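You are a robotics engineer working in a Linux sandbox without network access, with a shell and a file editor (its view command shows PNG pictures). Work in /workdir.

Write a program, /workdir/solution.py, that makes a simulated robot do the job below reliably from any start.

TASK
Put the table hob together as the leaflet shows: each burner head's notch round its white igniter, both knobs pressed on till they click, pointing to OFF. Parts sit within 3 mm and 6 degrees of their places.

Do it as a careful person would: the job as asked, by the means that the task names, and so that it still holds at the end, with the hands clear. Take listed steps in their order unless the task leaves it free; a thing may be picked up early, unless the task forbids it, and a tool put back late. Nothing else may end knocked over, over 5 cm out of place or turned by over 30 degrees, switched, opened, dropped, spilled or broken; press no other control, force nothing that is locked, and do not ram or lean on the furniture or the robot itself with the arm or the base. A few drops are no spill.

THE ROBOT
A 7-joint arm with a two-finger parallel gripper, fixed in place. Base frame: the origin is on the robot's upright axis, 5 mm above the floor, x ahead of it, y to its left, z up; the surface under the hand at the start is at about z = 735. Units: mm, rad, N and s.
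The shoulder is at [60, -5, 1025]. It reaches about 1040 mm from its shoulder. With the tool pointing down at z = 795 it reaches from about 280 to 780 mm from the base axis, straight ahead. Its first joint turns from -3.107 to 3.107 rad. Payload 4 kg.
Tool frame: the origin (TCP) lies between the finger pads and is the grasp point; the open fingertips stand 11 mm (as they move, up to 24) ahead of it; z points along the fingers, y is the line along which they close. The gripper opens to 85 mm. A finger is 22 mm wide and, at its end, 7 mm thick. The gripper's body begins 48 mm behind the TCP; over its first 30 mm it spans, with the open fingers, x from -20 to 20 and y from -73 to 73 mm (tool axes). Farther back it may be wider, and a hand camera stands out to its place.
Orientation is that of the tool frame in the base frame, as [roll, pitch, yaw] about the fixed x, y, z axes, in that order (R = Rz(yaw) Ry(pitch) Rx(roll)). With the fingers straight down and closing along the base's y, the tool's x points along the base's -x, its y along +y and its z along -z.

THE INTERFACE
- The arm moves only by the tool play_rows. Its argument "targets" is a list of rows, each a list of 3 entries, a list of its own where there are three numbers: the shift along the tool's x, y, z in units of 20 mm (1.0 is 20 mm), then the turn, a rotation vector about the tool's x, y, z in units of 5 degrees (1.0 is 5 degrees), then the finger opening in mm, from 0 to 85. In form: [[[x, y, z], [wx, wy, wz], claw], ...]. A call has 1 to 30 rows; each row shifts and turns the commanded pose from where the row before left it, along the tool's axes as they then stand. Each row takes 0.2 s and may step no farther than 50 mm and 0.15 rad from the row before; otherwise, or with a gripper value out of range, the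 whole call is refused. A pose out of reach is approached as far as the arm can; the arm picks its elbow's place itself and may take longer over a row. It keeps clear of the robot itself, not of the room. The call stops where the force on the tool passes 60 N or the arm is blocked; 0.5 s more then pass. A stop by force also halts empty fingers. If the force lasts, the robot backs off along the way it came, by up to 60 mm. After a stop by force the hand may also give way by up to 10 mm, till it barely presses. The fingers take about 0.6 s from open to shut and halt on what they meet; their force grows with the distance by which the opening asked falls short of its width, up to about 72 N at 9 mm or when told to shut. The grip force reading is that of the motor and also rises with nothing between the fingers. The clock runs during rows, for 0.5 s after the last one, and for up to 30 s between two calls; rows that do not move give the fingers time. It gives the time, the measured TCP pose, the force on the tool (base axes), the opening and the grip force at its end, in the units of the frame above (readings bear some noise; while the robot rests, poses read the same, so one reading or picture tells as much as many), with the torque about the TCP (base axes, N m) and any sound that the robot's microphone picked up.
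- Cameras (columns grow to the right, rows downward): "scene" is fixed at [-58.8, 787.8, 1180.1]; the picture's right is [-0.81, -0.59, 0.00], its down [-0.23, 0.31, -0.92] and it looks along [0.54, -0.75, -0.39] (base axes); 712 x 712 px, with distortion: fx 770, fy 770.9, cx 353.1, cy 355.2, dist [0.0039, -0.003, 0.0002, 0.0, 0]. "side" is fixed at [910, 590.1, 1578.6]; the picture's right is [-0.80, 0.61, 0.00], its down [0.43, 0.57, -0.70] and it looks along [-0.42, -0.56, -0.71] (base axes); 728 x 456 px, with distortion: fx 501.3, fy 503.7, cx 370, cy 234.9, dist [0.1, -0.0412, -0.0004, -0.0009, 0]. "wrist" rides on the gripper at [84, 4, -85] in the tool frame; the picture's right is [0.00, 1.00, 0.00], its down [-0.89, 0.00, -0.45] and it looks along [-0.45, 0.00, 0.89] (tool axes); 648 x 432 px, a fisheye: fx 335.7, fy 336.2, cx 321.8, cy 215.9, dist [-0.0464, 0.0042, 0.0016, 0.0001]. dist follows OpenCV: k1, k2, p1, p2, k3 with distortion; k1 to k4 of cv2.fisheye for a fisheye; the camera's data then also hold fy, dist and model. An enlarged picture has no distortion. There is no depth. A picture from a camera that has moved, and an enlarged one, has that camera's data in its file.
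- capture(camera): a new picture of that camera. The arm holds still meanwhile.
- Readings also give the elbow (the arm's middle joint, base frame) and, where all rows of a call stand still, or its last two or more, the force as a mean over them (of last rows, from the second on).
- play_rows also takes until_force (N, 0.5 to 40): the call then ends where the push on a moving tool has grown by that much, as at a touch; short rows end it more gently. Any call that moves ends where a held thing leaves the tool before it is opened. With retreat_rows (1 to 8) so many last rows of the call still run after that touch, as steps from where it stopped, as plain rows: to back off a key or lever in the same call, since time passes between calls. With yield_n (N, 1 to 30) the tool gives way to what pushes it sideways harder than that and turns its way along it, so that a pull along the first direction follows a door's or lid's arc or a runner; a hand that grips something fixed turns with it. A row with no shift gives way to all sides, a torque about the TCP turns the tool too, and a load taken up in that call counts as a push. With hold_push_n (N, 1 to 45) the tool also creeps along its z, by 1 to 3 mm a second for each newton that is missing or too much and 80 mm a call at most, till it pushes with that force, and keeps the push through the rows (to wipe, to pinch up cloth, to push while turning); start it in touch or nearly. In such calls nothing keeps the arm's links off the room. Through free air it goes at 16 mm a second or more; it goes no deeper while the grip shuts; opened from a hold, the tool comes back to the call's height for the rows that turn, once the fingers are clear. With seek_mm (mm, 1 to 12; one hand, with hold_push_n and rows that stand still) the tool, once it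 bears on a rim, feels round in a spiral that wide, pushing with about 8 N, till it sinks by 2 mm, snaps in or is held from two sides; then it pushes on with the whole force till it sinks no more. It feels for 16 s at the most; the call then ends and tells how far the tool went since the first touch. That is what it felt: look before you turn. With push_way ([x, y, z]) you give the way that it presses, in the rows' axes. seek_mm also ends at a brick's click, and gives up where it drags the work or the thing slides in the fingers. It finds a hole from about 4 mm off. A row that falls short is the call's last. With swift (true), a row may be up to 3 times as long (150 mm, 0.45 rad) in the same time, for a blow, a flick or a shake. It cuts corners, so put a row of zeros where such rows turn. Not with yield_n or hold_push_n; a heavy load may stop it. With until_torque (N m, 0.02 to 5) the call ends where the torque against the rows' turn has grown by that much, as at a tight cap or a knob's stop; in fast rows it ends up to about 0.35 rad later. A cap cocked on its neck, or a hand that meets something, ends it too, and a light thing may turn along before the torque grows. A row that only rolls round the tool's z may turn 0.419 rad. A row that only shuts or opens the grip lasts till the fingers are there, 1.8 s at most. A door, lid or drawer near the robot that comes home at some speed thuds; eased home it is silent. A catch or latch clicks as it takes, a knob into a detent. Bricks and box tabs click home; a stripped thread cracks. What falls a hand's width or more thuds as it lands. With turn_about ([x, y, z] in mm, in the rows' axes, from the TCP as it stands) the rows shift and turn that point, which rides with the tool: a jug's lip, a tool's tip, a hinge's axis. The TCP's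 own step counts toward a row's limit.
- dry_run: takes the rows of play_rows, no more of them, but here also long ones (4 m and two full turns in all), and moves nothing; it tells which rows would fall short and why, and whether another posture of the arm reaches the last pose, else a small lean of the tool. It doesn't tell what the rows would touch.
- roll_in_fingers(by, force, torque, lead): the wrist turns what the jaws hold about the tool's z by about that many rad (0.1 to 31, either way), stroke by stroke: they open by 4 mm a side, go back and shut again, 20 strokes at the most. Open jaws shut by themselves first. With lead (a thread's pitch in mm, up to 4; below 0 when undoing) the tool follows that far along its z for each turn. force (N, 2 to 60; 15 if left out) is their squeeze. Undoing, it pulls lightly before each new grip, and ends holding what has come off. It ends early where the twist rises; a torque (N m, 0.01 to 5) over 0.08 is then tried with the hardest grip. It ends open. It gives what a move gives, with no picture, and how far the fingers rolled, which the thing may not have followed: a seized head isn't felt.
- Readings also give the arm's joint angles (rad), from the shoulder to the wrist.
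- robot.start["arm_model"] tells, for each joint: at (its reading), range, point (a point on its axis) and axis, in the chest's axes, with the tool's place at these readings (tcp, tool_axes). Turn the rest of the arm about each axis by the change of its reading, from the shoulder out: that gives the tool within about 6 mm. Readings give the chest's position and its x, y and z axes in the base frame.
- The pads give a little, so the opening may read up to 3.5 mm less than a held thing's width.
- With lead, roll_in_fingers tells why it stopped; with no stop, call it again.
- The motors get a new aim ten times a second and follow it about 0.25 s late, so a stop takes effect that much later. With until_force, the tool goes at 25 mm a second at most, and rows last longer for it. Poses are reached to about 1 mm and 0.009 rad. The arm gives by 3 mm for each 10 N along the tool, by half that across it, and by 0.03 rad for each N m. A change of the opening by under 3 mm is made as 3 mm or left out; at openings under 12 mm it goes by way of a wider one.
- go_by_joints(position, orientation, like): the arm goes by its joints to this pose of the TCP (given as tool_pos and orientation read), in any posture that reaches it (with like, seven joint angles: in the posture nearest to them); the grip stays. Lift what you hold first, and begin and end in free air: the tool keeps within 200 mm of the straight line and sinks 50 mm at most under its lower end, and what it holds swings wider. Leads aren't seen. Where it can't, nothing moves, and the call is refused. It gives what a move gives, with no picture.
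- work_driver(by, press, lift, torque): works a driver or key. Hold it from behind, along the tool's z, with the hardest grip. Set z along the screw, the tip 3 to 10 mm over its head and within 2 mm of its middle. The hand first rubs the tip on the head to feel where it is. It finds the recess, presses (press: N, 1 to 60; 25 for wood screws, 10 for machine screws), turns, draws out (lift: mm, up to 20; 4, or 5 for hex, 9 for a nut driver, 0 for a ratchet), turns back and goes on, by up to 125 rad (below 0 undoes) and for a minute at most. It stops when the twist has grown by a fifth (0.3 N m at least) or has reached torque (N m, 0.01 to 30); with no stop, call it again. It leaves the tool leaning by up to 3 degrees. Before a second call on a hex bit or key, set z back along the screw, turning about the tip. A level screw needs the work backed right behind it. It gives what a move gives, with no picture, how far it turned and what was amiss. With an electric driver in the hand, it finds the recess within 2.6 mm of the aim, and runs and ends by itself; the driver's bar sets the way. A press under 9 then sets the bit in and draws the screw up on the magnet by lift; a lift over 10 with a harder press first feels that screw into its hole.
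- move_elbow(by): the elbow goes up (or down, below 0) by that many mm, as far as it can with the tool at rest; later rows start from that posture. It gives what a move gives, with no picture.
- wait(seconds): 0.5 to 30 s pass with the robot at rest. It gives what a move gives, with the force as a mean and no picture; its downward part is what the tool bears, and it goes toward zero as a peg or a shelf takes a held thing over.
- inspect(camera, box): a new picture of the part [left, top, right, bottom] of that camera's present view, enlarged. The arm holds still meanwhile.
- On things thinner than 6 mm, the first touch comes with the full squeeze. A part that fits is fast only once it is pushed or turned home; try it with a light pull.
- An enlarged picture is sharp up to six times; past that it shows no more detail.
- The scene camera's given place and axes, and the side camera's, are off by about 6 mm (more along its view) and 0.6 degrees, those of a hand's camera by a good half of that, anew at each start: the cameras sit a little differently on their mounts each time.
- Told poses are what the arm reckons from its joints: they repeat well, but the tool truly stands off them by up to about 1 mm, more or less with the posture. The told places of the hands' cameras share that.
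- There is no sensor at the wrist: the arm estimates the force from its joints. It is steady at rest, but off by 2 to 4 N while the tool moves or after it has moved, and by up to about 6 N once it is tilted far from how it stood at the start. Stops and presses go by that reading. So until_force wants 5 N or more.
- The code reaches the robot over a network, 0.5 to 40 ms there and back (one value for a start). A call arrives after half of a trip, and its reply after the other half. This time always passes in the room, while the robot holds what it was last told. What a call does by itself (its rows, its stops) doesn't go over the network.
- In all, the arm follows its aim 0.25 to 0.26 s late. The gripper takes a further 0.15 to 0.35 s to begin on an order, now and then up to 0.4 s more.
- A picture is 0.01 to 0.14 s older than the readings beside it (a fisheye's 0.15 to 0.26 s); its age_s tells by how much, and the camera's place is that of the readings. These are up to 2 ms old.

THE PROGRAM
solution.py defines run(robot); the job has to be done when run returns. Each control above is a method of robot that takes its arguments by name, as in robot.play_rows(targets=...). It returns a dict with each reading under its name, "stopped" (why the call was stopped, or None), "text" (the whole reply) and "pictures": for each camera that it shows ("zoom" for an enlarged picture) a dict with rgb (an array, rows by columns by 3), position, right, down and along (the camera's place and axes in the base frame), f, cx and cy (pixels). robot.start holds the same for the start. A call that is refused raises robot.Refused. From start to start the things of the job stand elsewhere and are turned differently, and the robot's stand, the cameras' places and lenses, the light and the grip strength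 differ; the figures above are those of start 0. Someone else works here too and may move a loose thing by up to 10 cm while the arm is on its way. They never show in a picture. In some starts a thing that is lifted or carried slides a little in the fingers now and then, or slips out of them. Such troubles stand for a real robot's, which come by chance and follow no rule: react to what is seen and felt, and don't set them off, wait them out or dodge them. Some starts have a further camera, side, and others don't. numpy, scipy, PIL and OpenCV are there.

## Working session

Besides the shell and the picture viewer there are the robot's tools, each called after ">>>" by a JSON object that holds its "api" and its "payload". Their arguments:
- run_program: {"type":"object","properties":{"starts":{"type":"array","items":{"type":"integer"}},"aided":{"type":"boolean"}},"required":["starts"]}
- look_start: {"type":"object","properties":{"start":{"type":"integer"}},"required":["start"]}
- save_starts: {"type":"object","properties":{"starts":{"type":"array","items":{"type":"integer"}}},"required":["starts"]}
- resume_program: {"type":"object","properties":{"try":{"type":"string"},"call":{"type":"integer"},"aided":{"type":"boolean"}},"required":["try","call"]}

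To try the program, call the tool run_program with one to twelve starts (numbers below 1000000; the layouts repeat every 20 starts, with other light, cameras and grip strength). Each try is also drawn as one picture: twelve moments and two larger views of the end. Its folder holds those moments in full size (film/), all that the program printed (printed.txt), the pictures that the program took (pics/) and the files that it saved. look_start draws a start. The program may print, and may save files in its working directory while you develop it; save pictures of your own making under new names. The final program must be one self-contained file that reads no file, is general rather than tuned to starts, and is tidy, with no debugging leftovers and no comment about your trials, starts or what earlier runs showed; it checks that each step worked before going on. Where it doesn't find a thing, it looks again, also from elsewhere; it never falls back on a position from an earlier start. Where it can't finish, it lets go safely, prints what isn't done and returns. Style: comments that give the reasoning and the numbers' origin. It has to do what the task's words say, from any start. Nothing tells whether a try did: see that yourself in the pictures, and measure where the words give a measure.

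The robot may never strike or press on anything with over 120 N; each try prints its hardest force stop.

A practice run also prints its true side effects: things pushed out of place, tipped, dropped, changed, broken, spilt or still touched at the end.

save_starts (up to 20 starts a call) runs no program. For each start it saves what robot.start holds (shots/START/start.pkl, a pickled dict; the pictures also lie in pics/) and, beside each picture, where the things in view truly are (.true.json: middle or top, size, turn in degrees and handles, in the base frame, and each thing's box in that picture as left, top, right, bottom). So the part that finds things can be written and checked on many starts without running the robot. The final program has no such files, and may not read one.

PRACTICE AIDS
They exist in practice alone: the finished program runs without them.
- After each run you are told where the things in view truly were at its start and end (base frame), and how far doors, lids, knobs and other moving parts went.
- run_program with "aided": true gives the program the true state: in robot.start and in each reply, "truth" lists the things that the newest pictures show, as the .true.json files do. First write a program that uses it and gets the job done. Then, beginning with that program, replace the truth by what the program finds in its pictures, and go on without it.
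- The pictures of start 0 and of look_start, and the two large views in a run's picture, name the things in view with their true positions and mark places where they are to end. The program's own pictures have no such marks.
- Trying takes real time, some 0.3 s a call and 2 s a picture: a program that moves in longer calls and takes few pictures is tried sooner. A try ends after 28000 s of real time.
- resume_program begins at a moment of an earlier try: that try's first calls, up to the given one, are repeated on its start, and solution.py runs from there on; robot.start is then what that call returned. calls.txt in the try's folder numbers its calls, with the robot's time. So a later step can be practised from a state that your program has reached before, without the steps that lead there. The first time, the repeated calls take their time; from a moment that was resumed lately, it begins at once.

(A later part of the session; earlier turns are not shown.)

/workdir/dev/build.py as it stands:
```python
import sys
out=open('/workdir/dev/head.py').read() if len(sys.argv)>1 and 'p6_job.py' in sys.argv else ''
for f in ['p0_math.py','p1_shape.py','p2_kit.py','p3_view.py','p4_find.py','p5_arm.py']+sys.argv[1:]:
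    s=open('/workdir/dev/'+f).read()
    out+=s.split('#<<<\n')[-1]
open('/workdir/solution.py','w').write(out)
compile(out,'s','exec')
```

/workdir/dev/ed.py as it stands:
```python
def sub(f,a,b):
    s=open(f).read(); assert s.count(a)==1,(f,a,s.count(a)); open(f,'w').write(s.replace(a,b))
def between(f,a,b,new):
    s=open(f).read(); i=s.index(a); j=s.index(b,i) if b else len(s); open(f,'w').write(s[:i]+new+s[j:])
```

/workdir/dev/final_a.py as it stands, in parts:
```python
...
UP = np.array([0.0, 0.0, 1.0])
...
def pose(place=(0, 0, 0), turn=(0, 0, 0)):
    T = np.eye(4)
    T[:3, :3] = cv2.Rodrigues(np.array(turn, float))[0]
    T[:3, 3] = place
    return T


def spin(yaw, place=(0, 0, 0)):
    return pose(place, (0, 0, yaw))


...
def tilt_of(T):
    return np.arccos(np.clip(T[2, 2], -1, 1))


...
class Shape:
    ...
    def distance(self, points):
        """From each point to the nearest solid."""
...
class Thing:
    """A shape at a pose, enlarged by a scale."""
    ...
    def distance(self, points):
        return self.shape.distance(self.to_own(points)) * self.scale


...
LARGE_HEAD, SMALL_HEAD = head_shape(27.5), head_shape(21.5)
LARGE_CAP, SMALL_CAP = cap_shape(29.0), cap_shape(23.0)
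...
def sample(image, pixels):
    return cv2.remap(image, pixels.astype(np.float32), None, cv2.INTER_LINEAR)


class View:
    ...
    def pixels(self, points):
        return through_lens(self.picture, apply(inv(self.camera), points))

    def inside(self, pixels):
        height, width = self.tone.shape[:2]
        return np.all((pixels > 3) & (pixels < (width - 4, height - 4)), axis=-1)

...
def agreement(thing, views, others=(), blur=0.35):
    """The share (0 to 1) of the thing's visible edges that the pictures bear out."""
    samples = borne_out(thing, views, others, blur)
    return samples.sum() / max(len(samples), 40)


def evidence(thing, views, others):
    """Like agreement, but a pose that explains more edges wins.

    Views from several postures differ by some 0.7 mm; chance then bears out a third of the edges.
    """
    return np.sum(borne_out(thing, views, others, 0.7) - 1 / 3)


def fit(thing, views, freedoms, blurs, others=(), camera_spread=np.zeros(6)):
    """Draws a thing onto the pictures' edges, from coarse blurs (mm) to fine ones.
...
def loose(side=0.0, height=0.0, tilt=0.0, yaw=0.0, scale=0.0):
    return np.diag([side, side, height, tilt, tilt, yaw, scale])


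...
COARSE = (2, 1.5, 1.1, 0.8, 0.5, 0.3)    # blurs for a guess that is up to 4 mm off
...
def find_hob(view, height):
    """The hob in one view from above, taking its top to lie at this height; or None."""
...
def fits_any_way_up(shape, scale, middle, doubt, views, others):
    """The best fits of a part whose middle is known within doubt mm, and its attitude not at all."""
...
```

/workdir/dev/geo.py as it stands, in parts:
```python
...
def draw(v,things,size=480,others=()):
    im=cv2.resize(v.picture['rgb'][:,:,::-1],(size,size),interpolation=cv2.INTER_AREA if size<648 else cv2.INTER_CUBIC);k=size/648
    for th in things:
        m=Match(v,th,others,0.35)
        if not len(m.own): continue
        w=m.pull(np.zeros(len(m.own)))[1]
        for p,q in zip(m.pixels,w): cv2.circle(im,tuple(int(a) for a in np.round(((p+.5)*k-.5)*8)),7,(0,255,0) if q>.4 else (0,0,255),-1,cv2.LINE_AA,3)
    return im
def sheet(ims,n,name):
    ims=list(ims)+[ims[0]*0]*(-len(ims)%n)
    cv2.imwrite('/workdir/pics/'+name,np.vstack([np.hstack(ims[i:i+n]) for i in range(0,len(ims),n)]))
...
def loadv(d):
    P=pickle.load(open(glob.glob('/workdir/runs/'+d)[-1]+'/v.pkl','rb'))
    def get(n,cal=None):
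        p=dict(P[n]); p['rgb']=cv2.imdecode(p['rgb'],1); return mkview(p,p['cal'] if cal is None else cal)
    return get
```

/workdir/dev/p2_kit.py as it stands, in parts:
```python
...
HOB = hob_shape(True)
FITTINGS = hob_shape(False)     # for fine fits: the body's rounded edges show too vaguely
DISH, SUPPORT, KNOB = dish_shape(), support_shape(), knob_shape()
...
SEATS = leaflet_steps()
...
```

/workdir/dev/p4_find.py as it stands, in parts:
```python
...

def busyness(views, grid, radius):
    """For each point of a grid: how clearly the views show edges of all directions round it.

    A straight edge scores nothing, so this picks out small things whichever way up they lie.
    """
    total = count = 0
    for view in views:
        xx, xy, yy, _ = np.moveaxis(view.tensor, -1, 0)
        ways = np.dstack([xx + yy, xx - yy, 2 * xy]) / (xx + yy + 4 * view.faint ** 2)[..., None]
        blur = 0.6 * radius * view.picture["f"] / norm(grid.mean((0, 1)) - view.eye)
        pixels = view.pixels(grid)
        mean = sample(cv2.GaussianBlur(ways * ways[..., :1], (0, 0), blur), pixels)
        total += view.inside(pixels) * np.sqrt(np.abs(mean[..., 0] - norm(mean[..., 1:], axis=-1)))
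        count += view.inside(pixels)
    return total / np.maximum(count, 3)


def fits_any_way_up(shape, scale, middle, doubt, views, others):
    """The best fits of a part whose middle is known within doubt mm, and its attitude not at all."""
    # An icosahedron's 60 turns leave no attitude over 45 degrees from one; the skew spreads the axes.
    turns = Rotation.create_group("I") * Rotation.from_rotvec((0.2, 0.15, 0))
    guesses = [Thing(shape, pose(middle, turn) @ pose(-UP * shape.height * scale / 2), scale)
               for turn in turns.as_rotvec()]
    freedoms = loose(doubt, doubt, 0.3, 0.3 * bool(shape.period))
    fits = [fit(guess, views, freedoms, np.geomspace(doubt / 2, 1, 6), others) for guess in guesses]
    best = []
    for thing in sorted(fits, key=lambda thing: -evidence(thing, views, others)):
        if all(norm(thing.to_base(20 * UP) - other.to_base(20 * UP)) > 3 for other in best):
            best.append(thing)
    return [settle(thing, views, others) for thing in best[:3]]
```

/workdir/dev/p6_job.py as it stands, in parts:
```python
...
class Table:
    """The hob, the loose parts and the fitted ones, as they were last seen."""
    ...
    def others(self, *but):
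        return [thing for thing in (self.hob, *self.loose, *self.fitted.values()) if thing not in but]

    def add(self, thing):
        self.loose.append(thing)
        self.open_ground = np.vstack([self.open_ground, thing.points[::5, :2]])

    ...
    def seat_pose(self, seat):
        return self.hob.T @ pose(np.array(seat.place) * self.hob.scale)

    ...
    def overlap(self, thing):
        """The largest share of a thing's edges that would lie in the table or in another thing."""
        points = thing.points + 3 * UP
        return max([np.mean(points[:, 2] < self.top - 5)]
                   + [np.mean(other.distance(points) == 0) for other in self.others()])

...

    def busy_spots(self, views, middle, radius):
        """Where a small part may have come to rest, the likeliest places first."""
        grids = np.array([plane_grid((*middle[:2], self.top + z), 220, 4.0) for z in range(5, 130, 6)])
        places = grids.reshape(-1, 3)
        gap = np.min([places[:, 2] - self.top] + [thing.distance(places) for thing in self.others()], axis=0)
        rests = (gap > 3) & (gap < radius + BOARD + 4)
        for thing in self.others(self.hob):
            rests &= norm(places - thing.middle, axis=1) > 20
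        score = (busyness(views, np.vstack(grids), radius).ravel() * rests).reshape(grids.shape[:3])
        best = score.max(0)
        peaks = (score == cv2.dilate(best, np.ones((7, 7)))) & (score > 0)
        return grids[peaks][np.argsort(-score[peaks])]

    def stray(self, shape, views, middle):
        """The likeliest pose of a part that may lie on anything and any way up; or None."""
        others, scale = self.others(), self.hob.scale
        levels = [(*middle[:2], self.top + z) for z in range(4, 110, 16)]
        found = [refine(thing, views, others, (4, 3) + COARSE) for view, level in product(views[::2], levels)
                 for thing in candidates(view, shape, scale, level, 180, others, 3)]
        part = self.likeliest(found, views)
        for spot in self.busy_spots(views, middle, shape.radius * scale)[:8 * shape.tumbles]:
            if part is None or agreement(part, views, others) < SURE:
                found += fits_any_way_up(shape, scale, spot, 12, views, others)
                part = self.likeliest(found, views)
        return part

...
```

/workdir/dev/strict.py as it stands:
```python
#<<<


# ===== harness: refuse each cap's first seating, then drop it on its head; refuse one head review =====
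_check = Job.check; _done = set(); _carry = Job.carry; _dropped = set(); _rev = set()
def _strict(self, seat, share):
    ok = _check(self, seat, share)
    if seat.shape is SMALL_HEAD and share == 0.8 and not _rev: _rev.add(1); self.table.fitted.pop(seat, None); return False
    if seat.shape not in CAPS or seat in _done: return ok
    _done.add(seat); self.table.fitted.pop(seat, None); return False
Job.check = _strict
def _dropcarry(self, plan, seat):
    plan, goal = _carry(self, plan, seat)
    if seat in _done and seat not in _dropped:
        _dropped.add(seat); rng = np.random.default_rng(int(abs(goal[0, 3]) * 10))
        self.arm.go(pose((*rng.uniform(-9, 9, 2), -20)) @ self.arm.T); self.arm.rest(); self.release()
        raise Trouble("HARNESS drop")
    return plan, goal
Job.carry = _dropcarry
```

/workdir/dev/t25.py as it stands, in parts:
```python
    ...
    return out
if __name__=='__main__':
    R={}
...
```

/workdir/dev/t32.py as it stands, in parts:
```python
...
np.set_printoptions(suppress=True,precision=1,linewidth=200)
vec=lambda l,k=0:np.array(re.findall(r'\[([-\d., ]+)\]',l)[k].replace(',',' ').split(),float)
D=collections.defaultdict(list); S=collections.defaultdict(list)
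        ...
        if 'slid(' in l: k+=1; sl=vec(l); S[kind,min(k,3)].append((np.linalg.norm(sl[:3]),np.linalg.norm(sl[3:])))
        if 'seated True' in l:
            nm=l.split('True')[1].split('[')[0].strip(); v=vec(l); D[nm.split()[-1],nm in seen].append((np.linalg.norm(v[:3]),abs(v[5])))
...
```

>>> {"api": "run_program", "payload": {"starts": [80,89,79,41], "aided": true}}

```text
start 80: the program ran to its end; ended at 2808 s after 1526 calls; force stops 0; side effects: none; picture: runs/023_start80/film.png
truly, at the start (base frame, mm): table hob middle [451.0, -24.0, 773.0], turned -74.0 degrees; drip dish middle [341.0, 349.0, 751.0], turned 176.0 degrees; large burner head middle [529.0, 224.0, 756.0], turned -141.0 degrees; large burner cap middle [461.0, 237.0, 749.0], turned 108.0 degrees; pan support middle [536.0, 404.0, 770.0], turned -132.0 degrees; drip dish middle [388.0, -435.0, 751.0], turned 163.0 degrees; small burner head middle [733.0, -307.0, 747.0], turned -117.0 degrees; small burner cap middle [473.0, -300.0, 749.0], turned 91.0 degrees; pan support middle [563.0, -433.0, 770.0], turned 125.0 degrees; hob knob middle [321.0, 184.0, 755.0], turned 147.0 degrees; hob knob middle [367.0, -292.0, 755.0], turned 54.0 degrees; parts board middle [492.0, -353.0, 739.0], turned -81.0 degrees
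truly, at the end (base frame, mm): table hob middle [451.0, -24.0, 773.0], turned -74.0 degrees; drip dish middle [445.0, 58.0, 796.0], turned 147.0 degrees; large burner head middle [446.0, 59.0, 808.0], turned -74.0 degrees; large burner cap middle [446.0, 59.0, 820.0], turned -88.0 degrees; pan support middle [446.0, 58.0, 815.0], turned -75.0 degrees; drip dish middle [490.0, -98.0, 796.0], turned 179.0 degrees; small burner head middle [490.0, -98.0, 808.0], turned -74.0 degrees; small burner cap middle [489.0, -98.0, 820.0], turned -120.0 degrees; pan support middle [490.0, -98.0, 815.0], turned 105.0 degrees; hob knob middle [359.0, -12.0, 803.0], turned -74.0 degrees; hob knob middle [379.0, -83.0, 803.0], turned -74.0 degrees
small burner head: the arm was stopped (stopped in row 4: the held thing left the tool; the commanded pose is now the measured one)
large burner cap: the part does not sit right
large burner cap: HARNESS drop
large burner cap: the arm was stopped (stopped in row 3: the held thing left the tool; the commanded pose is now the measured one)
small burner cap: the part does not sit right
small burner head: the part has been disturbed
small burner cap: HARNESS drop
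The hob is put together.

start 89: the program ran to its end; ended at 2730 s after 1510 calls; force stops 0; side effects: none; picture: runs/023_start89/film.png
truly, at the start (base frame, mm): table hob middle [544.0, 108.0, 773.0], turned -62.0 degrees; drip dish middle [220.0, 370.0, 747.0], turned 178.0 degrees; large burner head middle [472.0, 390.0, 753.0], turned 68.0 degrees; large burner cap middle [363.0, 318.0, 745.0], turned -86.0 degrees; pan support middle [385.0, 545.0, 766.0], turned -170.0 degrees; drip dish middle [654.0, -339.0, 747.0], turned -18.0 degrees; small burner head middle [758.0, -83.0, 753.0], turned 34.0 degrees; small burner cap middle [577.0, -216.0, 745.0], turned 47.0 degrees; pan support middle [821.0, -205.0, 769.0], turned -179.0 degrees; hob knob middle [255.0, 218.0, 752.0], turned 2.0 degrees; hob knob middle [610.0, -137.0, 752.0], turned 174.0 degrees; parts board middle [333.0, 385.0, 735.0], turned -59.0 degrees
truly, at the end (base frame, mm): table hob middle [544.0, 108.0, 773.0], turned -62.0 degrees; drip dish middle [516.0, 197.0, 799.0], turned 118.0 degrees; large burner head middle [518.0, 197.0, 813.0], turned -62.0 degrees; large burner cap middle [517.0, 197.0, 826.0], turned 11.0 degrees; pan support middle [517.0, 198.0, 821.0], turned 118.0 degrees; drip dish middle [602.0, 35.0, 799.0], turned 9.0 degrees; small burner head middle [603.0, 36.0, 813.0], turned -63.0 degrees; small burner cap middle [603.0, 36.0, 826.0], turned 70.0 degrees; pan support middle [601.0, 36.0, 821.0], turned -62.0 degrees; hob knob middle [478.0, 26.0, 807.0], turned -62.0 degrees; hob knob middle [439.0, 99.0, 807.0], turned -61.0 degrees
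large burner cap: the part does not sit right
large burner cap: HARNESS drop
small burner cap: the part does not sit right
small burner head: the part has been disturbed
small burner cap: HARNESS drop
small burner head: the part has been disturbed
small burner head: the part does not sit right
The hob is put together.

start 79: the program ran to its end; ended at 2329 s after 1315 calls; force stops 0; side effects: none; picture: runs/023_start79/film.png
truly, at the start (base frame, mm): table hob middle [423.0, -231.0, 786.0], turned -100.0 degrees; drip dish middle [399.0, 165.0, 761.0], turned -121.0 degrees; large burner head middle [589.0, 17.0, 766.0], turned -63.0 degrees; large burner cap middle [477.0, 53.0, 759.0], turned 68.0 degrees; pan support middle [564.0, 128.0, 782.0], turned -51.0 degrees; drip dish middle [297.0, -673.0, 761.0], turned 49.0 degrees; small burner head middle [556.0, -499.0, 766.0], turned 117.0 degrees; small burner cap middle [361.0, -514.0, 759.0], turned 125.0 degrees; pan support middle [550.0, -679.0, 780.0], turned -71.0 degrees; hob knob middle [352.0, 80.0, 766.0], turned 35.0 degrees; hob knob middle [275.0, -532.0, 766.0], turned -91.0 degrees; parts board middle [411.0, -597.0, 749.0], turned -92.0 degrees
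truly, at the end (base frame, mm): table hob middle [423.0, -231.0, 786.0], turned -100.0 degrees; drip dish middle [456.0, -147.0, 811.0], turned -177.0 degrees; large burner head middle [456.0, -147.0, 825.0], turned -100.0 degrees; large burner cap middle [456.0, -146.0, 838.0], turned 48.0 degrees; pan support middle [456.0, -146.0, 832.0], turned -100.0 degrees; drip dish middle [426.0, -322.0, 811.0], turned 39.0 degrees; small burner head middle [425.0, -321.0, 825.0], turned -98.0 degrees; small burner cap middle [425.0, -321.0, 838.0], turned 43.0 degrees; pan support middle [427.0, -320.0, 832.0], turned -11.0 degrees; hob knob middle [338.0, -175.0, 819.0], turned -101.0 degrees; hob knob middle [324.0, -254.0, 819.0], turned -100.0 degrees
large burner cap: the part does not sit right
large burner cap: HARNESS drop
small burner cap: the part does not sit right
small burner head: the part has been disturbed
small burner cap: HARNESS drop
The hob is put together.

start 41: the program ran to its end; ended at 2120 s after 1011 calls; force stops 0; side effects: none; picture: runs/023_start41/film.png
truly, at the start (base frame, mm): table hob middle [502.0, 255.0, 783.0], turned -45.0 degrees; drip dish middle [118.0, 489.0, 756.0], turned 164.0 degrees; large burner head middle [349.0, 540.0, 762.0], turned -44.0 degrees; large burner cap middle [299.0, 431.0, 754.0], turned -143.0 degrees; pan support middle [254.0, 642.0, 776.0], turned 75.0 degrees; drip dish middle [721.0, -143.0, 756.0], turned -161.0 degrees; small burner head middle [696.0, 119.0, 762.0], turned -61.0 degrees; small burner cap middle [546.0, -59.0, 754.0], turned -162.0 degrees; pan support middle [792.0, 15.0, 778.0], turned -165.0 degrees; hob knob middle [192.0, 328.0, 761.0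], turned -173.0 degrees; hob knob middle [648.0, 39.0, 761.0], turned 76.0 degrees; parts board middle [723.0, -12.0, 744.0], turned -44.0 degrees
truly, at the end (base frame, mm): table hob middle [502.0, 255.0, 783.0], turned -45.0 degrees; drip dish middle [448.0, 333.0, 810.0], turned 120.0 degrees; large burner head middle [448.0, 335.0, 825.0], turned -44.0 degrees; large burner cap middle [442.0, 298.0, 830.0], turned 165.0 degrees; pan support middle [254.0, 642.0, 776.0], turned 75.0 degrees; drip dish middle [582.0, 203.0, 810.0], turned -116.0 degrees; small burner head middle [583.0, 202.0, 825.0], turned -44.0 degrees; small burner cap middle [546.0, -59.0, 754.0], turned -162.0 degrees; pan support middle [792.0, 15.0, 778.0], turned -165.0 degrees; hob knob middle [192.0, 328.0, 761.0], turned -173.0 degrees; hob knob middle [648.0, 39.0, 761.0], turned 76.0 degrees; table hob leaflet middle [738.0, 414.0, 863.0], turned -44.0 degrees
small burner head: the arm was stopped (stopped in row 5: the held thing left the tool; the commanded pose is now the measured one)
large burner cap: the part does not sit right
standing a part up: the arm was stopped (stopped in row 5: the held thing left the tool; the commanded pose is now the measured one)
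large burner cap: HARNESS drop
large burner cap: the stray part was not found
large burner cap: the part was not found
large burner cap: the stray part was not found
large burner cap: the part was not found
large burner cap: the stray part was not found
Stopped, as the large burner cap could not be fitted. Not fitted: large burner cap, small burner cap, left pan support, right pan support, left knob, right knob.
```

```bash
cd /workdir/runs/023_start41; awk '/HARNESS drop/,0' log.txt | grep -v "^    #\|hob moved\|goal shift\|follow_hob" | cut -c1-220 | head -14; cd /workdir/dev; sed -n 44,75p geo.py; cat t22.py
```

```text
!! large burner cap: HARNESS drop
  HUNT v104 call 533 t=839 [444.9 328.5 882.7]
  STRAY None TRUE [([442.0, 298.0, 830.0], 40)]
  STRAY large burner cap [281.2 597.6 774.6] y-55 t86.7 | err [-160.8  299.6  -55.4] y165.0 t40 TRUE [([442.0, 298.0, 830.0], 40)]
  see[hunt] ov70 v115 a=0.42 large burner cap [275.9 595.1 776.5] y119 t80.0 | err [-166.1  297.1  -53.5] y165.0 t40
  STRAY None TRUE [([442.0, 298.0, 830.0], 40)]
    off [ 3.8 -9.4  1.4 -0.5  0.2  3.9] [ 0.1  1.2 -0.1  0.   0.1  1.9  1.3]
    off [-3.6 -7.9  1.8 -1.   8.6  0.1] [ 0.   1.2 -0.1  0.1 -0.   1.9  1.4]
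  STRAY None TRUE [([442.0, 298.0, 830.0], 40)]
  STRAY None TRUE [([442.0, 298.0, 830.0], 40)]
!! large burner cap: the stray part was not found
== large burner cap call 656 t=1388
  add small burner cap [545.5 -59.2 751.3] y0 t9.8 | err [-0.5 -0.2 -2.7] y-162.0 t0
!! large burner cap: the part was not found
def draw(v,things,size=480,others=()):
    im=cv2.resize(v.picture['rgb'][:,:,::-1],(size,size),interpolation=cv2.INTER_AREA if size<648 else cv2.INTER_CUBIC);k=size/648
    for th in things:
        m=Match(v,th,others,0.35)
        if not len(m.own): continue
        w=m.pull(np.zeros(len(m.own)))[1]
        for p,q in zip(m.pixels,w): cv2.circle(im,tuple(int(a) for a in np.round(((p+.5)*k-.5)*8)),7,(0,255,0) if q>.4 else (0,0,255),-1,cv2.LINE_AA,3)
    return im
def sheet(ims,n,name):
    ims=list(ims)+[ims[0]*0]*(-len(ims)%n)
    cv2.imwrite('/workdir/pics/'+name,np.vstack([np.hstack(ims[i:i+n]) for i in range(0,len(ims),n)]))
def P6(P,n): return pose([P[n+a] for a in 'xyz'],[P[n+a] for a in 'uvw'])
def add6(P,sig,n,t,r):
    for a in 'xyz': P[n+a]=0.;sig[n+a]=t
    for a in 'uvw': P[n+a]=0.;sig[n+a]=r
import glob
def load(d):
    o=pickle.load(open(d+'/views.pkl','rb'))
    for k,p in o.items():
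        if isinstance(p,dict) and 'rgb' in p and p['rgb'].ndim<3: p['rgb']=cv2.imdecode(p['rgb'],1)
    return o
def loadv(d):
    P=pickle.load(open(glob.glob('/workdir/runs/'+d)[-1]+'/v.pkl','rb'))
    def get(n,cal=None):
        p=dict(P[n]); p['rgb']=cv2.imdecode(p['rgb'],1); return mkview(p,p['cal'] if cal is None else cal)
    return get
from geo import *
from p6_job import *
import re
ims=[]
for d in sorted(glob.glob('/workdir/runs/01[56]_start*')):
    L=[l for l in open(d+'/log.txt') if 'see[follow_hob' in l][-1]
    n=int(re.search(r' v(\d+) ',L)[1]); c=np.array(re.search(r'hob \[(.*?)\]',L)[1].split(),float)
    if '016_start11' in d: n=246
    v=loadv(d.split('/')[-1])(n); z=c[2]-11
    step=4.;grid = plane_grid((c[0], c[1], z), 240, step); seen = apply(inv(v.camera), grid)
    rgb = sample(cv2.GaussianBlur(v.picture["rgb"], (0, 0), 1.5), through_lens(v.picture, seen))
    red, _, blue = np.moveaxis(rgb.astype(float), -1, 0); b=(blue - red) / (blue + red + 30)
    m=(b>max(0.13, 0.55 * cv2.blur(b, (15, 15)).max())).astype(np.uint8)
    h=find_hob(v,z)
    print(d[-12:],None if h is None else (h.middle-c,h.scale),cv2.blur(b,(15,15)).max())
    ims+=[cv2.resize(rgb[:,:,::-1],(240,240)),cv2.resize(np.dstack([m*255,cv2.morphologyEx(m, cv2.MORPH_OPEN, np.ones((5, 5), np.uint8))*255,m*0]),(240,240))]
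sheet(ims,6,'o.jpg')
```

```bash
cd /workdir/dev; cat > t33.py <<'E'
import re,sys
from geo import *
from p6_job import *
np.set_printoptions(suppress=True,precision=1,linewidth=200)
vec=lambda l,k=0:np.array(re.findall(r'\[([-\d., ]+)\]',l)[k].replace(',',' ').split(),float)
def table_at(d,upto):
    g=loadv(d); Ls=open('/workdir/runs/'+d+'/log.txt').read().split('\n')
    l=[l for l in Ls if 'see[follow_hob' in l][0]; cal=g(20).picture['cal']
    hob=find_hob(g(0,cal),vec(l)[2]-11.3); V=[g(n,cal) for n in range(1,16)]
    hob=fit(Thing(FITTINGS,hob.T,hob.scale),V,loose(5,5,.003,.02,.03),(3,)+COARSE+(.2,)); t=Table(Thing(HOB,hob.T,hob.scale))
    for l in Ls:
        if f'HUNT v{upto} ' in l: return t,g,vec(l)
        if 'seated True' in l: s=[s for s in SEATS if s.name in l][0]; t.fitted[s]=Thing(s.shape,t.seat_pose(s)@pose(vec(l)[:3]),hob.scale)
        if l[:2]=='==' or 'not sit' in l or 'disturbed' in l: t.fitted.pop([s for s in SEATS if s.name in l][0],None)
if __name__=='__main__':
    t,g,ls=table_at('023_start41',104); V=[g(n) for n in range(104,108)]; O=t.others(); sc=t.hob.scale; mid=np.append(ls[:2],t.top+40)
    print(t.busy_spots(V,mid,29*sc)[:10])
    F=fits_any_way_up(LARGE_CAP,sc,np.array([442,298,830.]),8,V,O)
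    for f in F: print(f.middle,np.degrees(tilt_of(f.T)),agreement(f,V,O),evidence(f,V,O),t.overlap(f),[np.mean(o.distance(f.points+3*UP)==0) for o in O])
    sheet([cv2.resize(draw(v,F[:1],1300,O)[380:920,380:920],(500,500)) for v in V],2,'o.jpg')
E
export OMP_NUM_THREADS=1 OPENBLAS_NUM_THREADS=1; python3 t33.py
```

```text
[[620.9 468.5 781.1]
 [568.9 212.5 841.1]
 [444.9 332.5 847.1]
 [608.9 192.5 817.1]
 [656.9 172.5 745.1]
 [664.9 404.5 781.1]
 [348.9 308.5 811.1]
 [464.9 160.5 811.1]
 [404.9 220.5 811.1]
 [472.9 132.5 745.1]]
[442.  298.8 829.1] 39.43741829136979 0.46258200227956037 127.87190385210425 0.015527950310559006 [np.float64(0.0), np.float64(0.015527950310559006), np.float64(0.0), np.float64(0.0), np.float64(0.0)]
[442.2 300.1 827.1] 25.66861251872532 0.4107665948420379 81.4744985798568 0.043478260869565216 [np.float64(0.0), np.float64(0.0), np.float64(0.0), np.float64(0.043478260869565216), np.float64(0.0)]
[442.  299.5 828.4] 138.00575203793048 0.396257091775462 90.28419232132725 0.024844720496894408 [np.float64(0.0), np.float64(0.024844720496894408), np.float64(0.0), np.float64(0.0), np.float64(0.0)]
```

View /workdir/pics/o.jpg

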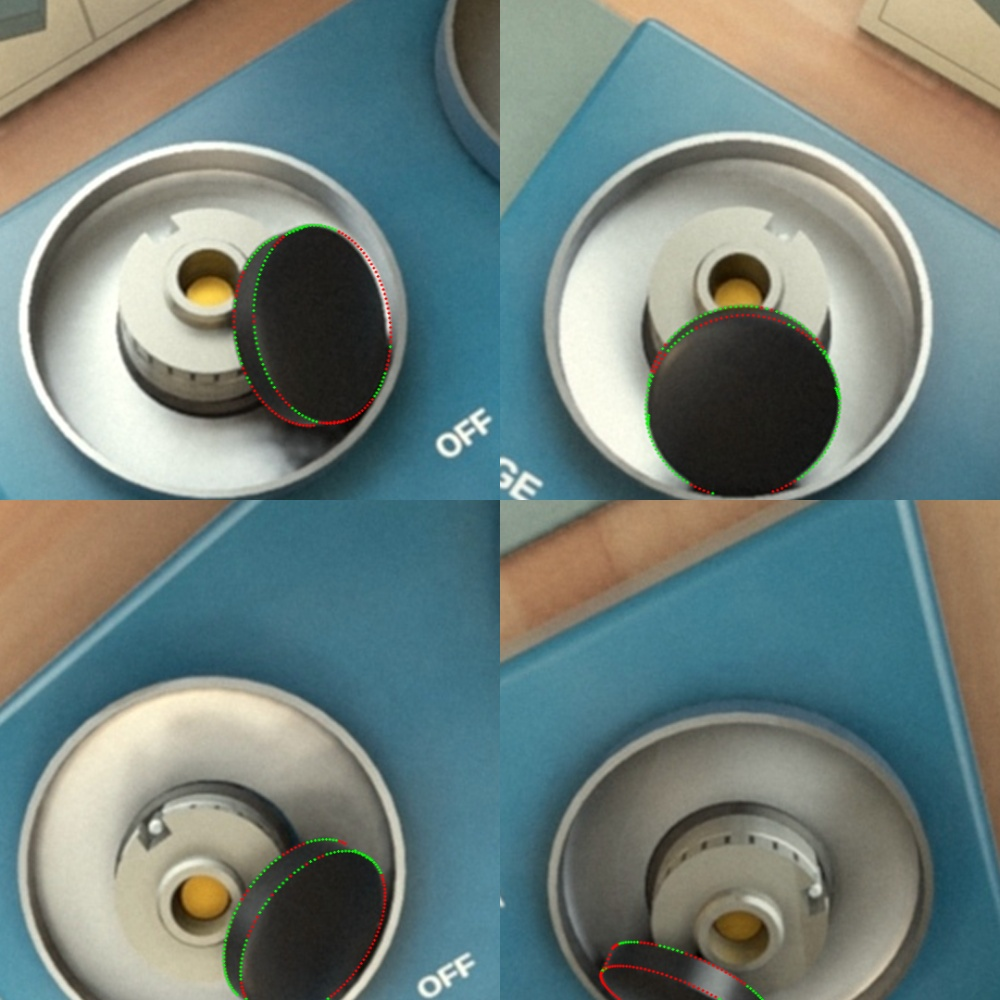

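```bash
cd /workdir/dev; cat > t34.py <<'E'
from t33 import *
NM={'drip dish':DISH,'pan support':SUPPORT,'hob knob':KNOB,'large burner head':LARGE_HEAD,'small burner head':SMALL_HEAD,'large burner cap':LARGE_CAP,'small burner cap':SMALL_CAP}
def cases(d):
    Ls=open('/workdir/runs/'+d+'/log.txt').read().split('\n')
    if not any('STRAY' in l and 'TRUE [(' in l for l in Ls) or not glob.glob('/workdir/runs/'+d+'/v.pkl'): return
    g=loadv(d); l=[l for l in Ls if 'see[follow_hob' in l][0]; cal=g(20).picture['cal']
    hob=find_hob(g(0,cal),vec(l)[2]-11.3); V=[g(n,cal) for n in range(1,16)]
    hob=fit(Thing(FITTINGS,hob.T,hob.scale),V,loose(5,5,.003,.02,.03),(3,)+COARSE+(.2,)); t=Table(Thing(HOB,hob.T,hob.scale)); sc=hob.scale
    for i,l in enumerate(Ls):
        if l.startswith('  add') or 'see[approach' in l:
            sh=[s for n,s in NM.items() if n in l][0]; m=vec(l); t.loose=[x for x in t.loose if norm(x.middle-m)>15]
            if 'add' in l: t.add(Thing(sh,spin(np.radians(float(re.search(r'\] y(-?\d+)',l)[1])),m-UP*sh.height*sc/2),sc))
        if 'seated True' in l: s=[s for s in SEATS if s.name in l][0]; t.fitted[s]=Thing(s.shape,t.seat_pose(s)@pose(vec(l)[:3]),sc)
        if l[:2]=='==' or 'not sit' in l or 'disturbed' in l: seat=[s for s in SEATS if s.name in l][0]; t.fitted.pop(seat,None)
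        if 'HUNT v' in l and seat.shape.tumbles:
            n=int(re.search(r'HUNT v(\d+)',l)[1]); nm=[k for k,s in NM.items() if s is seat.shape][0]
            try: V=[g(k) for k in range(n,n+4)]
            except IndexError: continue
            tr=[x for v in V for x in v.picture['truth'] if x['name']==nm and all(norm(o.middle-x['centre'])>8 for o in t.others() if o.shape is seat.shape)]
            if tr and norm((vec(l)-tr[0]['centre'])[:2])<170: yield n,t,seat.shape,V,np.append(vec(l)[:2],t.top+40),tr[0]
import p6_job
_b=busyness
def darkness(views,grid,radius,k=.3):
    total=count=0
    for view in views:
        blur=k*radius*view.picture['f']/norm(grid.mean((0,1))-view.eye); px=view.pixels(grid); tone=view.tone.max(2)
        total+=view.inside(px)*np.maximum(1-sample(cv2.GaussianBlur(tone,(0,0),blur),px)/np.median(tone),0); count+=view.inside(px)
    return total/np.maximum(count,3)
def local(views,grid,radius):
    total=count=0
    for view in views:
        blur=radius*view.picture['f']/norm(grid.mean((0,1))-view.eye); px=view.pixels(grid); tone=view.tone.max(2)
        total+=view.inside(px)*np.maximum(1-sample(cv2.GaussianBlur(tone,(0,0),.4*blur)/cv2.GaussianBlur(tone,(0,0),1.2*blur),px),0); count+=view.inside(px)
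    return total/np.maximum(count,3)
if __name__=='__main__':
  for d in sys.argv[1:]:
    d=d.split('/')[-1]
    for n,t,sh,V,mid,tr in cases(d):
        if not sh.black: continue
        o=[]
        for f in (_b,darkness,local,lambda *a:_b(*a)*local(*a)):
            p6_job.busyness=f; S=t.busy_spots(V,mid,sh.radius*t.hob.scale)[:30]; e=norm(S-tr['centre'],axis=1); k=np.argmax(e<18)
            o.append(f'{k:2d}/{e[k]:2.0f}' if e[k]<18 else ' -   ')
        print(d,n,tr['name'][:5],str(tr['tilt']).rjust(3),*o,flush=True)
E
export OMP_NUM_THREADS=1 OPENBLAS_NUM_THREADS=1; L=$(grep -l "STRAY.*TRUE \[(" /workdir/runs/0{1[3-9],2}*/log.txt | xargs -n1 dirname); echo $L | wc -w; echo "$L" | timeout 560 xargs -P2 -n1 python3 t34.py > /tmp/t34.txt 2>/tmp/t34.err; wc -l /tmp/t34.txt; tail -3 /tmp/t34.err; awk '$4>15' /tmp/t34.txt | sed 's/_start/ /'
```

```text
25
87 /tmp/t34.txt
013 1 92 large 180 10/10  0/15  0/10  0/10
013 13 89 large 180  4/11  0/11  0/11  0/11
013 1 100 large 180  3/ 7 10/12  0/ 5  1/ 5
013 13 97 large 168  4/13  2/ 3  0/ 5  0/ 3
013 1 108 large 180  1/ 3  -     0/ 3  0/ 3
013 1 116 large 180  3/13 10/ 6  0/ 3  1/ 3
013 1 124 large 180  -    10/ 7  0/ 5  1/ 5
013 13 168 hob k  19  5/12  2/11  0/ 8  0/ 8
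013 1 154 large 180  9/ 4  0/15  0/ 9  1/ 9
013 1 162 large 180  3/15  -     1/11  1/13
015 19 144 hob k  90  0/ 5  -     0/13  0/10
013 1 170 large 169  3/12  2/ 7  0/ 7  0/ 7
015 19 152 hob k   0  0/12  0/12  0/ 9  0/13
013 1 213 large 180  9/10  0/10  0/10  1/10
013 1 221 large 169  3/10  3/ 7  0/ 7  0/ 7
016 10 184 hob k   0  -    23/15  1/15  3/15
016 11 135 large 180  4/12  0/11  0/ 5  0/ 5
016 10 205 hob k   0 16/15  7/13  0/13  0/13
016 12 108 large 180  -     -     -     -   
016 11 164 small 172  -     -     -     -   
016 12 116 large 180  -     -     -     -   
016 11 247 hob k 180  6/ 7 21/12  0/ 7  0/ 3
016 12 145 small 165  4/10  0/10  0/ 4  0/ 8
016 11 255 hob k  87  -     0/13  0/13  0/13
016 12 153 small 168  4/14  -     -     0/15
016 13 148 large 180  3/ 5  1/10  0/ 4  0/ 4
016 6 101 large  40  -     0/15  0/15  0/15
016 13 177 small 180  -     -     -     -   
016 13 185 small 180  3/12  3/ 7  0/ 4  0/ 4
016 6 134 small  30  -     1/10  1/10  0/10
016 13 244 hob k   0 11/15  6/11  1/ 9  0/11
016 6 209 hob k   0  5/12 13/ 9  0/ 9  0/13
016 6 230 hob k   0 17/13  9/10  2/10  1/14
021 80 130 hob k   0  2/17  2/ 9  0/16  0/16
023 41 104 large  40  -     0/15  0/14  0/14
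023 41 137 large  40  -     0/14  0/ 7  0/14
023 41 170 large  40  -     0/14  0/ 7  0/14
023 79 172 small 150  -     0/ 7  0/ 7  0/10
023 80 127 large  40  -     0/15  0/15  0/14
023 89 92 large  41  -     -     0/13  0/18
023 80 234 small 180  -     0/13  0/ 7  0/ 7
023 89 172 small  38  -     0/14  0/12  0/12
```

```bash
cd /workdir/dev; python3 - <<'E'
import re,numpy as np
R=[]
for l in open('/tmp/t34.txt'):
    f=[l.rstrip('\n')[-23+6*i:][:5] for i in range(4)]; r=[99 if '-' in x else int(x[:2]) for x in f]; R.append(r)
    if min(r[2:])>2 or max(r[2:])>4: print(l.rstrip())
R=np.array(R); print([(R<k).sum(0).tolist() for k in (1,2,4,8)],len(R))
E
grep -h -A3 "HUNT v108 \|HUNT v116 " ../runs/016_start12/log.txt | cut -c1-170; grep -h "add large burner cap" ../runs/016_start12/log.txt | cut -c1-100;  grep -h "STRAY small burner cap\|add small burner cap" ../runs/016_start1[13]/log.txt | cut -c1-170
```

```text
013_start13 105 large   0  9/10  -     -     -
016_start10 121 small   0  5/18  -     -     -
016_start12 108 large 180  -     -     -     -
016_start11 164 small 172  -     -     -     -
016_start12 116 large 180  -     -     -     -
016_start11 172 small   0  -     -     -     -
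016_start12 153 small 168  4/14  -     -     0/15
016_start12 161 small   0  -     -     -     -
016_start13 156 large   0  -     -     -     -
016_start13 177 small 180  -     -     -     -
016_start6 113 large   0  -     -     -     -
016_start13 193 small   0  -     -     -     -
016_start6 142 small   0  -     -     -     -
022_start41 151 large   0  -     -     0/15  -
022_start41 181 small   0  -     -     -     -
022_start79 165 small   0  -     -     -     2/16
022_start89 138 large   0  -     -     0/16  -
022_start80 187 small   0  -     -     -     -
022_start89 165 small   0 12/18  -     -     -
023_start79 92 large  11  -     -     -     -
023_start89 66 large   0  -     -     -     -
023_start80 191 small   0  -     -     -     -
023_start89 129 small   0 12/18  -     -     -
[[2, 20, 60, 43], [3, 23, 65, 60], [13, 39, 66, 66], [34, 50, 66, 66]] 87
  HUNT v108 call 598 t=1414 [211.1 389.  862.9]
  STRAY large burner cap [172.5 400.5 744.4] y0 t1.4 | err [-0.5  0.5  1.4] y72.0 t180 TRUE [([173.0, 400.0, 743.0], 180)]
    #627 play_rows {'until_force': 15} z=886.0 F=[2.0, -1.7, 2.8] w=67.2 g=0.1  
  see[hunt] ov59 v115 a=0.83 large burner cap [173.  400.4 744.8] y-2 t179.8 | err [-0.   0.4  1.8] y72.0 t180
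--
  HUNT v116 call 660 t=1597 [172.1 404.6 789.9]
  STRAY large burner cap [174.8 384.7 744.2] y0 t0.8 | err [-0.2 -0.3  1.2] y86.0 t180 TRUE [([175.0, 385.0, 743.0], 180)]
    #690 play_rows {'until_force': 15} z=886.5 F=[2.1, 0.0, 0.4] w=58.8 g=0.1  
  see[hunt] ov60 v123 a=0.85 large burner cap [175.1 384.7 744.8] y0 t179.9 | err [ 0.1 -0.3  1.8] y86.0 t180
  add large burner cap [138.2 483.3 751.5] y-0 t1.7 | err [-0.8  0.3  0.5] y80.0 t0
  add large burner cap [138.9 483.  751. ] y-0 t7.4 | err [-0.1  0.  -0. ] y80.0 t0
  add large burner cap [  3.8 485.6 750.6] y178 t0.4 | err [-0.2 -0.4 -0.4] y78.0 t0
  add large burner cap [  3.8 485.7 750.7] y-0 t5.5 | err [-0.2 -0.3 -0.3] y78.0 t0
  add small burner cap [ 579.3 -109.6  744.2] y-0 t8.4 | err [-1.7  0.4  0.2] y91.0 t0
  add small burner cap [ 581.1 -109.9  743.5] y-0 t2.9 | err [ 0.1  0.1 -0.5] y91.0 t0
  add small burner cap [ 580.7 -109.9  743.9] y0 t7.0 | err [-0.3  0.1 -0.1] y91.0 t0
  STRAY small burner cap [535.4 -83.1 740.7] y0 t6.2 | err [-0.6  0.9  1.7] y-154.0 t172 TRUE [([536.0, -84.0, 739.0], 172)]
  STRAY small burner cap [ 530.6 -332.7  742.9] y0 t4.8 | err [-0.4  0.3 -1.1] y150.0 t0 TRUE [([531.0, -333.0, 744.0], 0)]
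  add small burner cap [ 530.6 -332.7  743.5] y0 t0.5 | err [-0.4  0.3 -0.5] y150.0 t0
  add small burner cap [ 530.6 -332.8  743.9] y-0 t7.0 | err [-0.4  0.2 -0.1] y150.0 t0
  add small burner cap [ 532.7 -108.7  749. ] y-0 t1.4 | err [-0.3  0.3  0. ] y-100.0 t0
  add small burner cap [ 532.4 -108.8  748.4] y-0 t1.2 | err [-0.6  0.2 -0.6] y-100.0 t0
  add small burner cap [ 532.8 -108.7  748.4] y0 t7.3 | err [-0.2  0.3 -0.6] y-100.0 t0
  STRAY small burner cap [571.  -24.8 742.9] y-0 t1.1 | err [-0.   0.2  1.9] y23.0 t180 TRUE [([571.0, -25.0, 741.0], 180)]
  STRAY small burner cap [185.3 470.9 750. ] y0 t2.0 | err [ 0.3 -0.1  1. ] y-147.0 t180 TRUE [([185.0, 471.0, 749.0], 180)]
  STRAY small burner cap [231.5 455.4 747.7] y-0 t1.2 | err [ 0.5 -0.6 -1.3] y148.0 t0 TRUE [([231.0, 456.0, 749.0], 0)]
  add small burner cap [231.6 455.3 748.3] y-0 t0.4 | err [ 0.6 -0.7 -0.7] y148.0 t0
  add small burner cap [231.7 455.3 748.6] y0 t5.8 | err [ 0.7 -0.7 -0.4] y148.0 t0
```

```bash
cd /workdir/dev; cat > e12.py <<'E'
from ed import *
between('p4_find.py','def busyness(','def fits_any_way_up(','''def darkness(view, size):
    """For each pixel: how much darker a spot of that radius is than its surroundings."""
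    spot, round_it = (cv2.GaussianBlur(view.tone.max(2), (0, 0), share * size) for share in (0.4, 1.2))
    return np.maximum(1 - spot / round_it, 0)


def busyness(view, size):
    """For each pixel: how clearly edges of all directions lie round it; a straight one scores nothing."""
    xx, xy, yy, _ = np.moveaxis(view.tensor, -1, 0)
    ways = np.dstack([xx + yy, xx - yy, 2 * xy]) / (xx + yy + 4 * view.faint ** 2)[..., None]
    mean = cv2.GaussianBlur(ways * ways[..., :1], (0, 0), 0.6 * size)
    return np.sqrt(np.abs(mean[..., 0] - norm(mean[..., 1:], axis=-1)))


def salience(cue, views, grid, radius):
    """For each point of a grid: how much the views hint at a small part there, whichever way up."""
    total = count = 0
    for view in views:
        size = radius * view.picture["f"] / norm(grid.mean((0, 1)) - view.eye)
        pixels = view.pixels(grid)
        total += view.inside(pixels) * sample(cue(view, size), pixels)
        count += view.inside(pixels)
    return total / np.maximum(count, 3)


''')
f='p6_job.py'
sub(f,'''    def busy_spots(self, views, middle, radius):
        """Where a small part may have come to rest, the likeliest places first."""
''','''    def likely_spots(self, shape, views, middle):
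        """Where a small part may have come to rest, the likeliest places first."""
        radius, cue = shape.radius * self.hob.scale, darkness if shape.black else busyness
''')
sub(f,'(busyness(views, np.vstack(grids), radius).ravel()','(salience(cue, views, np.vstack(grids), radius).ravel()')
sub(f,'self.busy_spots(views, middle, shape.radius * scale)','self.likely_spots(shape, views, middle)')
E
python3 e12.py; cat > t35.py <<'E'
from t34 import *
import time
for d in sys.argv[1:]:
    for n,t,sh,V,mid,tr in cases(d.split('/')[-1]):
        if not 15<tr['tilt']<160: continue
        t0=time.time(); p=t.stray(sh,V,mid)
        print(d[-11:],n,tr['name'],tr['tilt'],None if p is None else ((p.middle-tr['centre']).round(1),round(np.degrees(tilt_of(p.T)))),round(time.time()-t0),flush=True)
E
export OMP_NUM_THREADS=1 OPENBLAS_NUM_THREADS=1; echo 023_start41 023_start79 023_start80 023_start89 016_start6 016_start11 015_start19 | timeout 560 xargs -P2 -n1 python3 t35.py 2>&1 | tail -20; python3 build.py p6_job.py log.py strict.py; awk 'length>110' p[0-6]_*.py
```

```text
023_start79 172 small burner cap 150 (array([-0.7,  0.1,  0.9]), 149) 19
023_start80 127 large burner cap 40 (array([ 1.4,  0.2, -1.9]), 43) 22
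023_start41 104 large burner cap 40 (array([ 0.1,  0.9, -1. ]), 40) 75
023_start89 92 large burner cap 41 (array([-1.1, -0. ,  0.9]), 38) 70
023_start41 137 large burner cap 40 (array([-0. ,  1.4, -1.6]), 139) 71
023_start89 172 small burner cap 38 (array([ 0.1, -0.3, -0.8]), 37) 63
023_start41 170 large burner cap 40 (array([-0.2,  0. ,  0.2]), 36) 69
016_start6 101 large burner cap 40 (array([-0.1, -0.5,  1.8]), 36) 95
016_start6 134 small burner cap 30 (array([ 0.1, -0.3, -1.2]), 29) 15
015_start19 144 hob knob 90 (array([-0.8,  0.4, -0. ]), 90) 44
016_start11 80 large burner head 90 (array([-0.3,  0.9, -0.1]), 90) 164
016_start11 255 hob knob 87 (array([-0.7,  0.1, -1.2]), 87) 174
```

>>> {"api": "run_program", "payload": {"starts": [41,52,46], "aided": true}}

```text
start 41: the program ran to its end; ended at 2197 s after 1269 calls; force stops 0; side effects: none; picture: runs/024_start41/film.png
truly, at the start (base frame, mm): table hob middle [502.0, 255.0, 783.0], turned -45.0 degrees; drip dish middle [118.0, 489.0, 756.0], turned 164.0 degrees; large burner head middle [349.0, 540.0, 762.0], turned -44.0 degrees; large burner cap middle [299.0, 431.0, 754.0], turned -143.0 degrees; pan support middle [254.0, 642.0, 776.0], turned 75.0 degrees; drip dish middle [721.0, -143.0, 756.0], turned -161.0 degrees; small burner head middle [696.0, 119.0, 762.0], turned -61.0 degrees; small burner cap middle [546.0, -59.0, 754.0], turned -162.0 degrees; pan support middle [792.0, 15.0, 778.0], turned -165.0 degrees; hob knob middle [192.0, 328.0, 761.0], turned -173.0 degrees; hob knob middle [648.0, 39.0, 761.0], turned 76.0 degrees; parts board middle [723.0, -12.0, 744.0], turned -44.0 degrees
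truly, at the end (base frame, mm): table hob middle [502.0, 255.0, 783.0], turned -45.0 degrees; drip dish middle [449.0, 334.0, 810.0], turned 121.0 degrees; large burner head middle [448.0, 335.0, 825.0], turned -45.0 degrees; large burner cap middle [448.0, 335.0, 838.0], turned -56.0 degrees; pan support middle [449.0, 334.0, 833.0], turned 45.0 degrees; drip dish middle [583.0, 203.0, 810.0], turned -117.0 degrees; small burner head middle [582.0, 202.0, 825.0], turned -46.0 degrees; small burner cap middle [582.0, 202.0, 838.0], turned -90.0 degrees; pan support middle [584.0, 203.0, 833.0], turned -134.0 degrees; hob knob middle [401.0, 214.0, 819.0], turned -44.0 degrees; hob knob middle [462.0, 153.0, 819.0], turned -44.0 degrees; table hob leaflet middle [738.0, 414.0, 863.0], turned -44.0 degrees
large burner cap: the part does not sit right
large burner cap: HARNESS drop
small burner cap: the part does not sit right
small burner head: the part has been disturbed
small burner cap: HARNESS drop
The hob is put together.

start 52: the program ran to its end; ended at 2853 s after 1557 calls; force stops 0; side effects: none; picture: runs/024_start52/film.png
truly, at the start (base frame, mm): table hob middle [371.0, 295.0, 775.0], turned -27.0 degrees; drip dish middle [-15.0, 484.0, 753.0], turned -174.0 degrees; large burner head middle [243.0, 623.0, 758.0], turned 139.0 degrees; large burner cap middle [139.0, 483.0, 751.0], turned 80.0 degrees; pan support middle [80.0, 625.0, 772.0], turned 118.0 degrees; drip dish middle [653.0, -3.0, 753.0], turned 124.0 degrees; small burner head middle [650.0, 281.0, 758.0], turned 178.0 degrees; small burner cap middle [528.0, 134.0, 751.0], turned -96.0 degrees; pan support middle [753.0, 156.0, 772.0], turned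 -104.0 degrees; hob knob middle [71.0, 387.0, 758.0], turned -119.0 degrees; hob knob middle [549.0, 31.0, 758.0], turned -105.0 degrees; parts board middle [651.0, 124.0, 742.0], turned -31.0 degrees
truly, at the end (base frame, mm): table hob middle [371.0, 295.0, 775.0], turned -27.0 degrees; drip dish middle [305.0, 348.0, 799.0], turned 156.0 degrees; large burner head middle [306.0, 347.0, 811.0], turned -26.0 degrees; large burner cap middle [306.0, 347.0, 823.0], turned -89.0 degrees; pan support middle [306.0, 348.0, 818.0], turned 153.0 degrees; drip dish middle [450.0, 273.0, 799.0], turned 144.0 degrees; small burner head middle [451.0, 274.0, 811.0], turned -27.0 degrees; small burner cap middle [451.0, 274.0, 823.0], turned 138.0 degrees; pan support middle [451.0, 274.0, 818.0], turned -27.0 degrees; hob knob middle [299.0, 235.0, 806.0], turned -26.0 degrees; hob knob middle [365.0, 202.0, 806.0], turned -27.0 degrees
large burner head: the part slipped out
small burner head: the arm was stopped (stopped in row 6: the held thing left the tool; the commanded pose is now the measured one)
large burner cap: the part does not sit right
standing a part up: the arm was stopped (stopped in row 1: the held thing left the tool; the commanded pose is now the measured one)
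standing a part up: the arm was stopped (stopped in row 2: the held thing left the tool; the commanded pose is now the measured one)
large burner cap: HARNESS drop
small burner cap: the part does not sit right
small burner head: the part has been disturbed
small burner cap: HARNESS drop
The hob is put together.

start 46: the program ran to its end; ended at 2218 s after 1269 calls; force stops 0; side effects: none; picture: runs/024_start46/film.png
truly, at the start (base frame, mm): table hob middle [522.0, -24.0, 785.0], turned -105.0 degrees; drip dish middle [489.0, 349.0, 762.0], turned 70.0 degrees; large burner head middle [688.0, 220.0, 767.0], turned 158.0 degrees; large burner cap middle [554.0, 236.0, 760.0], turned 4.0 degrees; pan support middle [628.0, 367.0, 782.0], turned -143.0 degrees; drip dish middle [386.0, -395.0, 762.0], turned -52.0 degrees; small burner head middle [600.0, -332.0, 767.0], turned 147.0 degrees; small burner cap middle [532.0, -295.0, 760.0], turned -164.0 degrees; pan support middle [646.0, -490.0, 779.0], turned 75.0 degrees; hob knob middle [412.0, 255.0, 767.0], turned -139.0 degrees; hob knob middle [397.0, -291.0, 767.0], turned 159.0 degrees; parts board middle [503.0, -372.0, 751.0], turned -97.0 degrees
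truly, at the end (base frame, mm): table hob middle [523.0, -24.0, 785.0], turned -105.0 degrees; drip dish middle [562.0, 51.0, 809.0], turned 54.0 degrees; large burner head middle [560.0, 51.0, 821.0], turned -106.0 degrees; large burner cap middle [561.0, 52.0, 833.0], turned -73.0 degrees; pan support middle [562.0, 51.0, 828.0], turned 165.0 degrees; drip dish middle [518.0, -109.0, 809.0], turned -23.0 degrees; small burner head middle [517.0, -108.0, 821.0], turned -105.0 degrees; small burner cap middle [517.0, -108.0, 833.0], turned 83.0 degrees; pan support middle [518.0, -109.0, 828.0], turned 165.0 degrees; hob knob middle [448.0, 35.0, 816.0], turned -106.0 degrees; hob knob middle [429.0, -38.0, 816.0], turned -105.0 degrees
large burner cap: the part does not sit right
large burner cap: HARNESS drop
small burner cap: the part does not sit right
small burner head: the part has been disturbed
small burner cap: HARNESS drop
The hob is put together.
```

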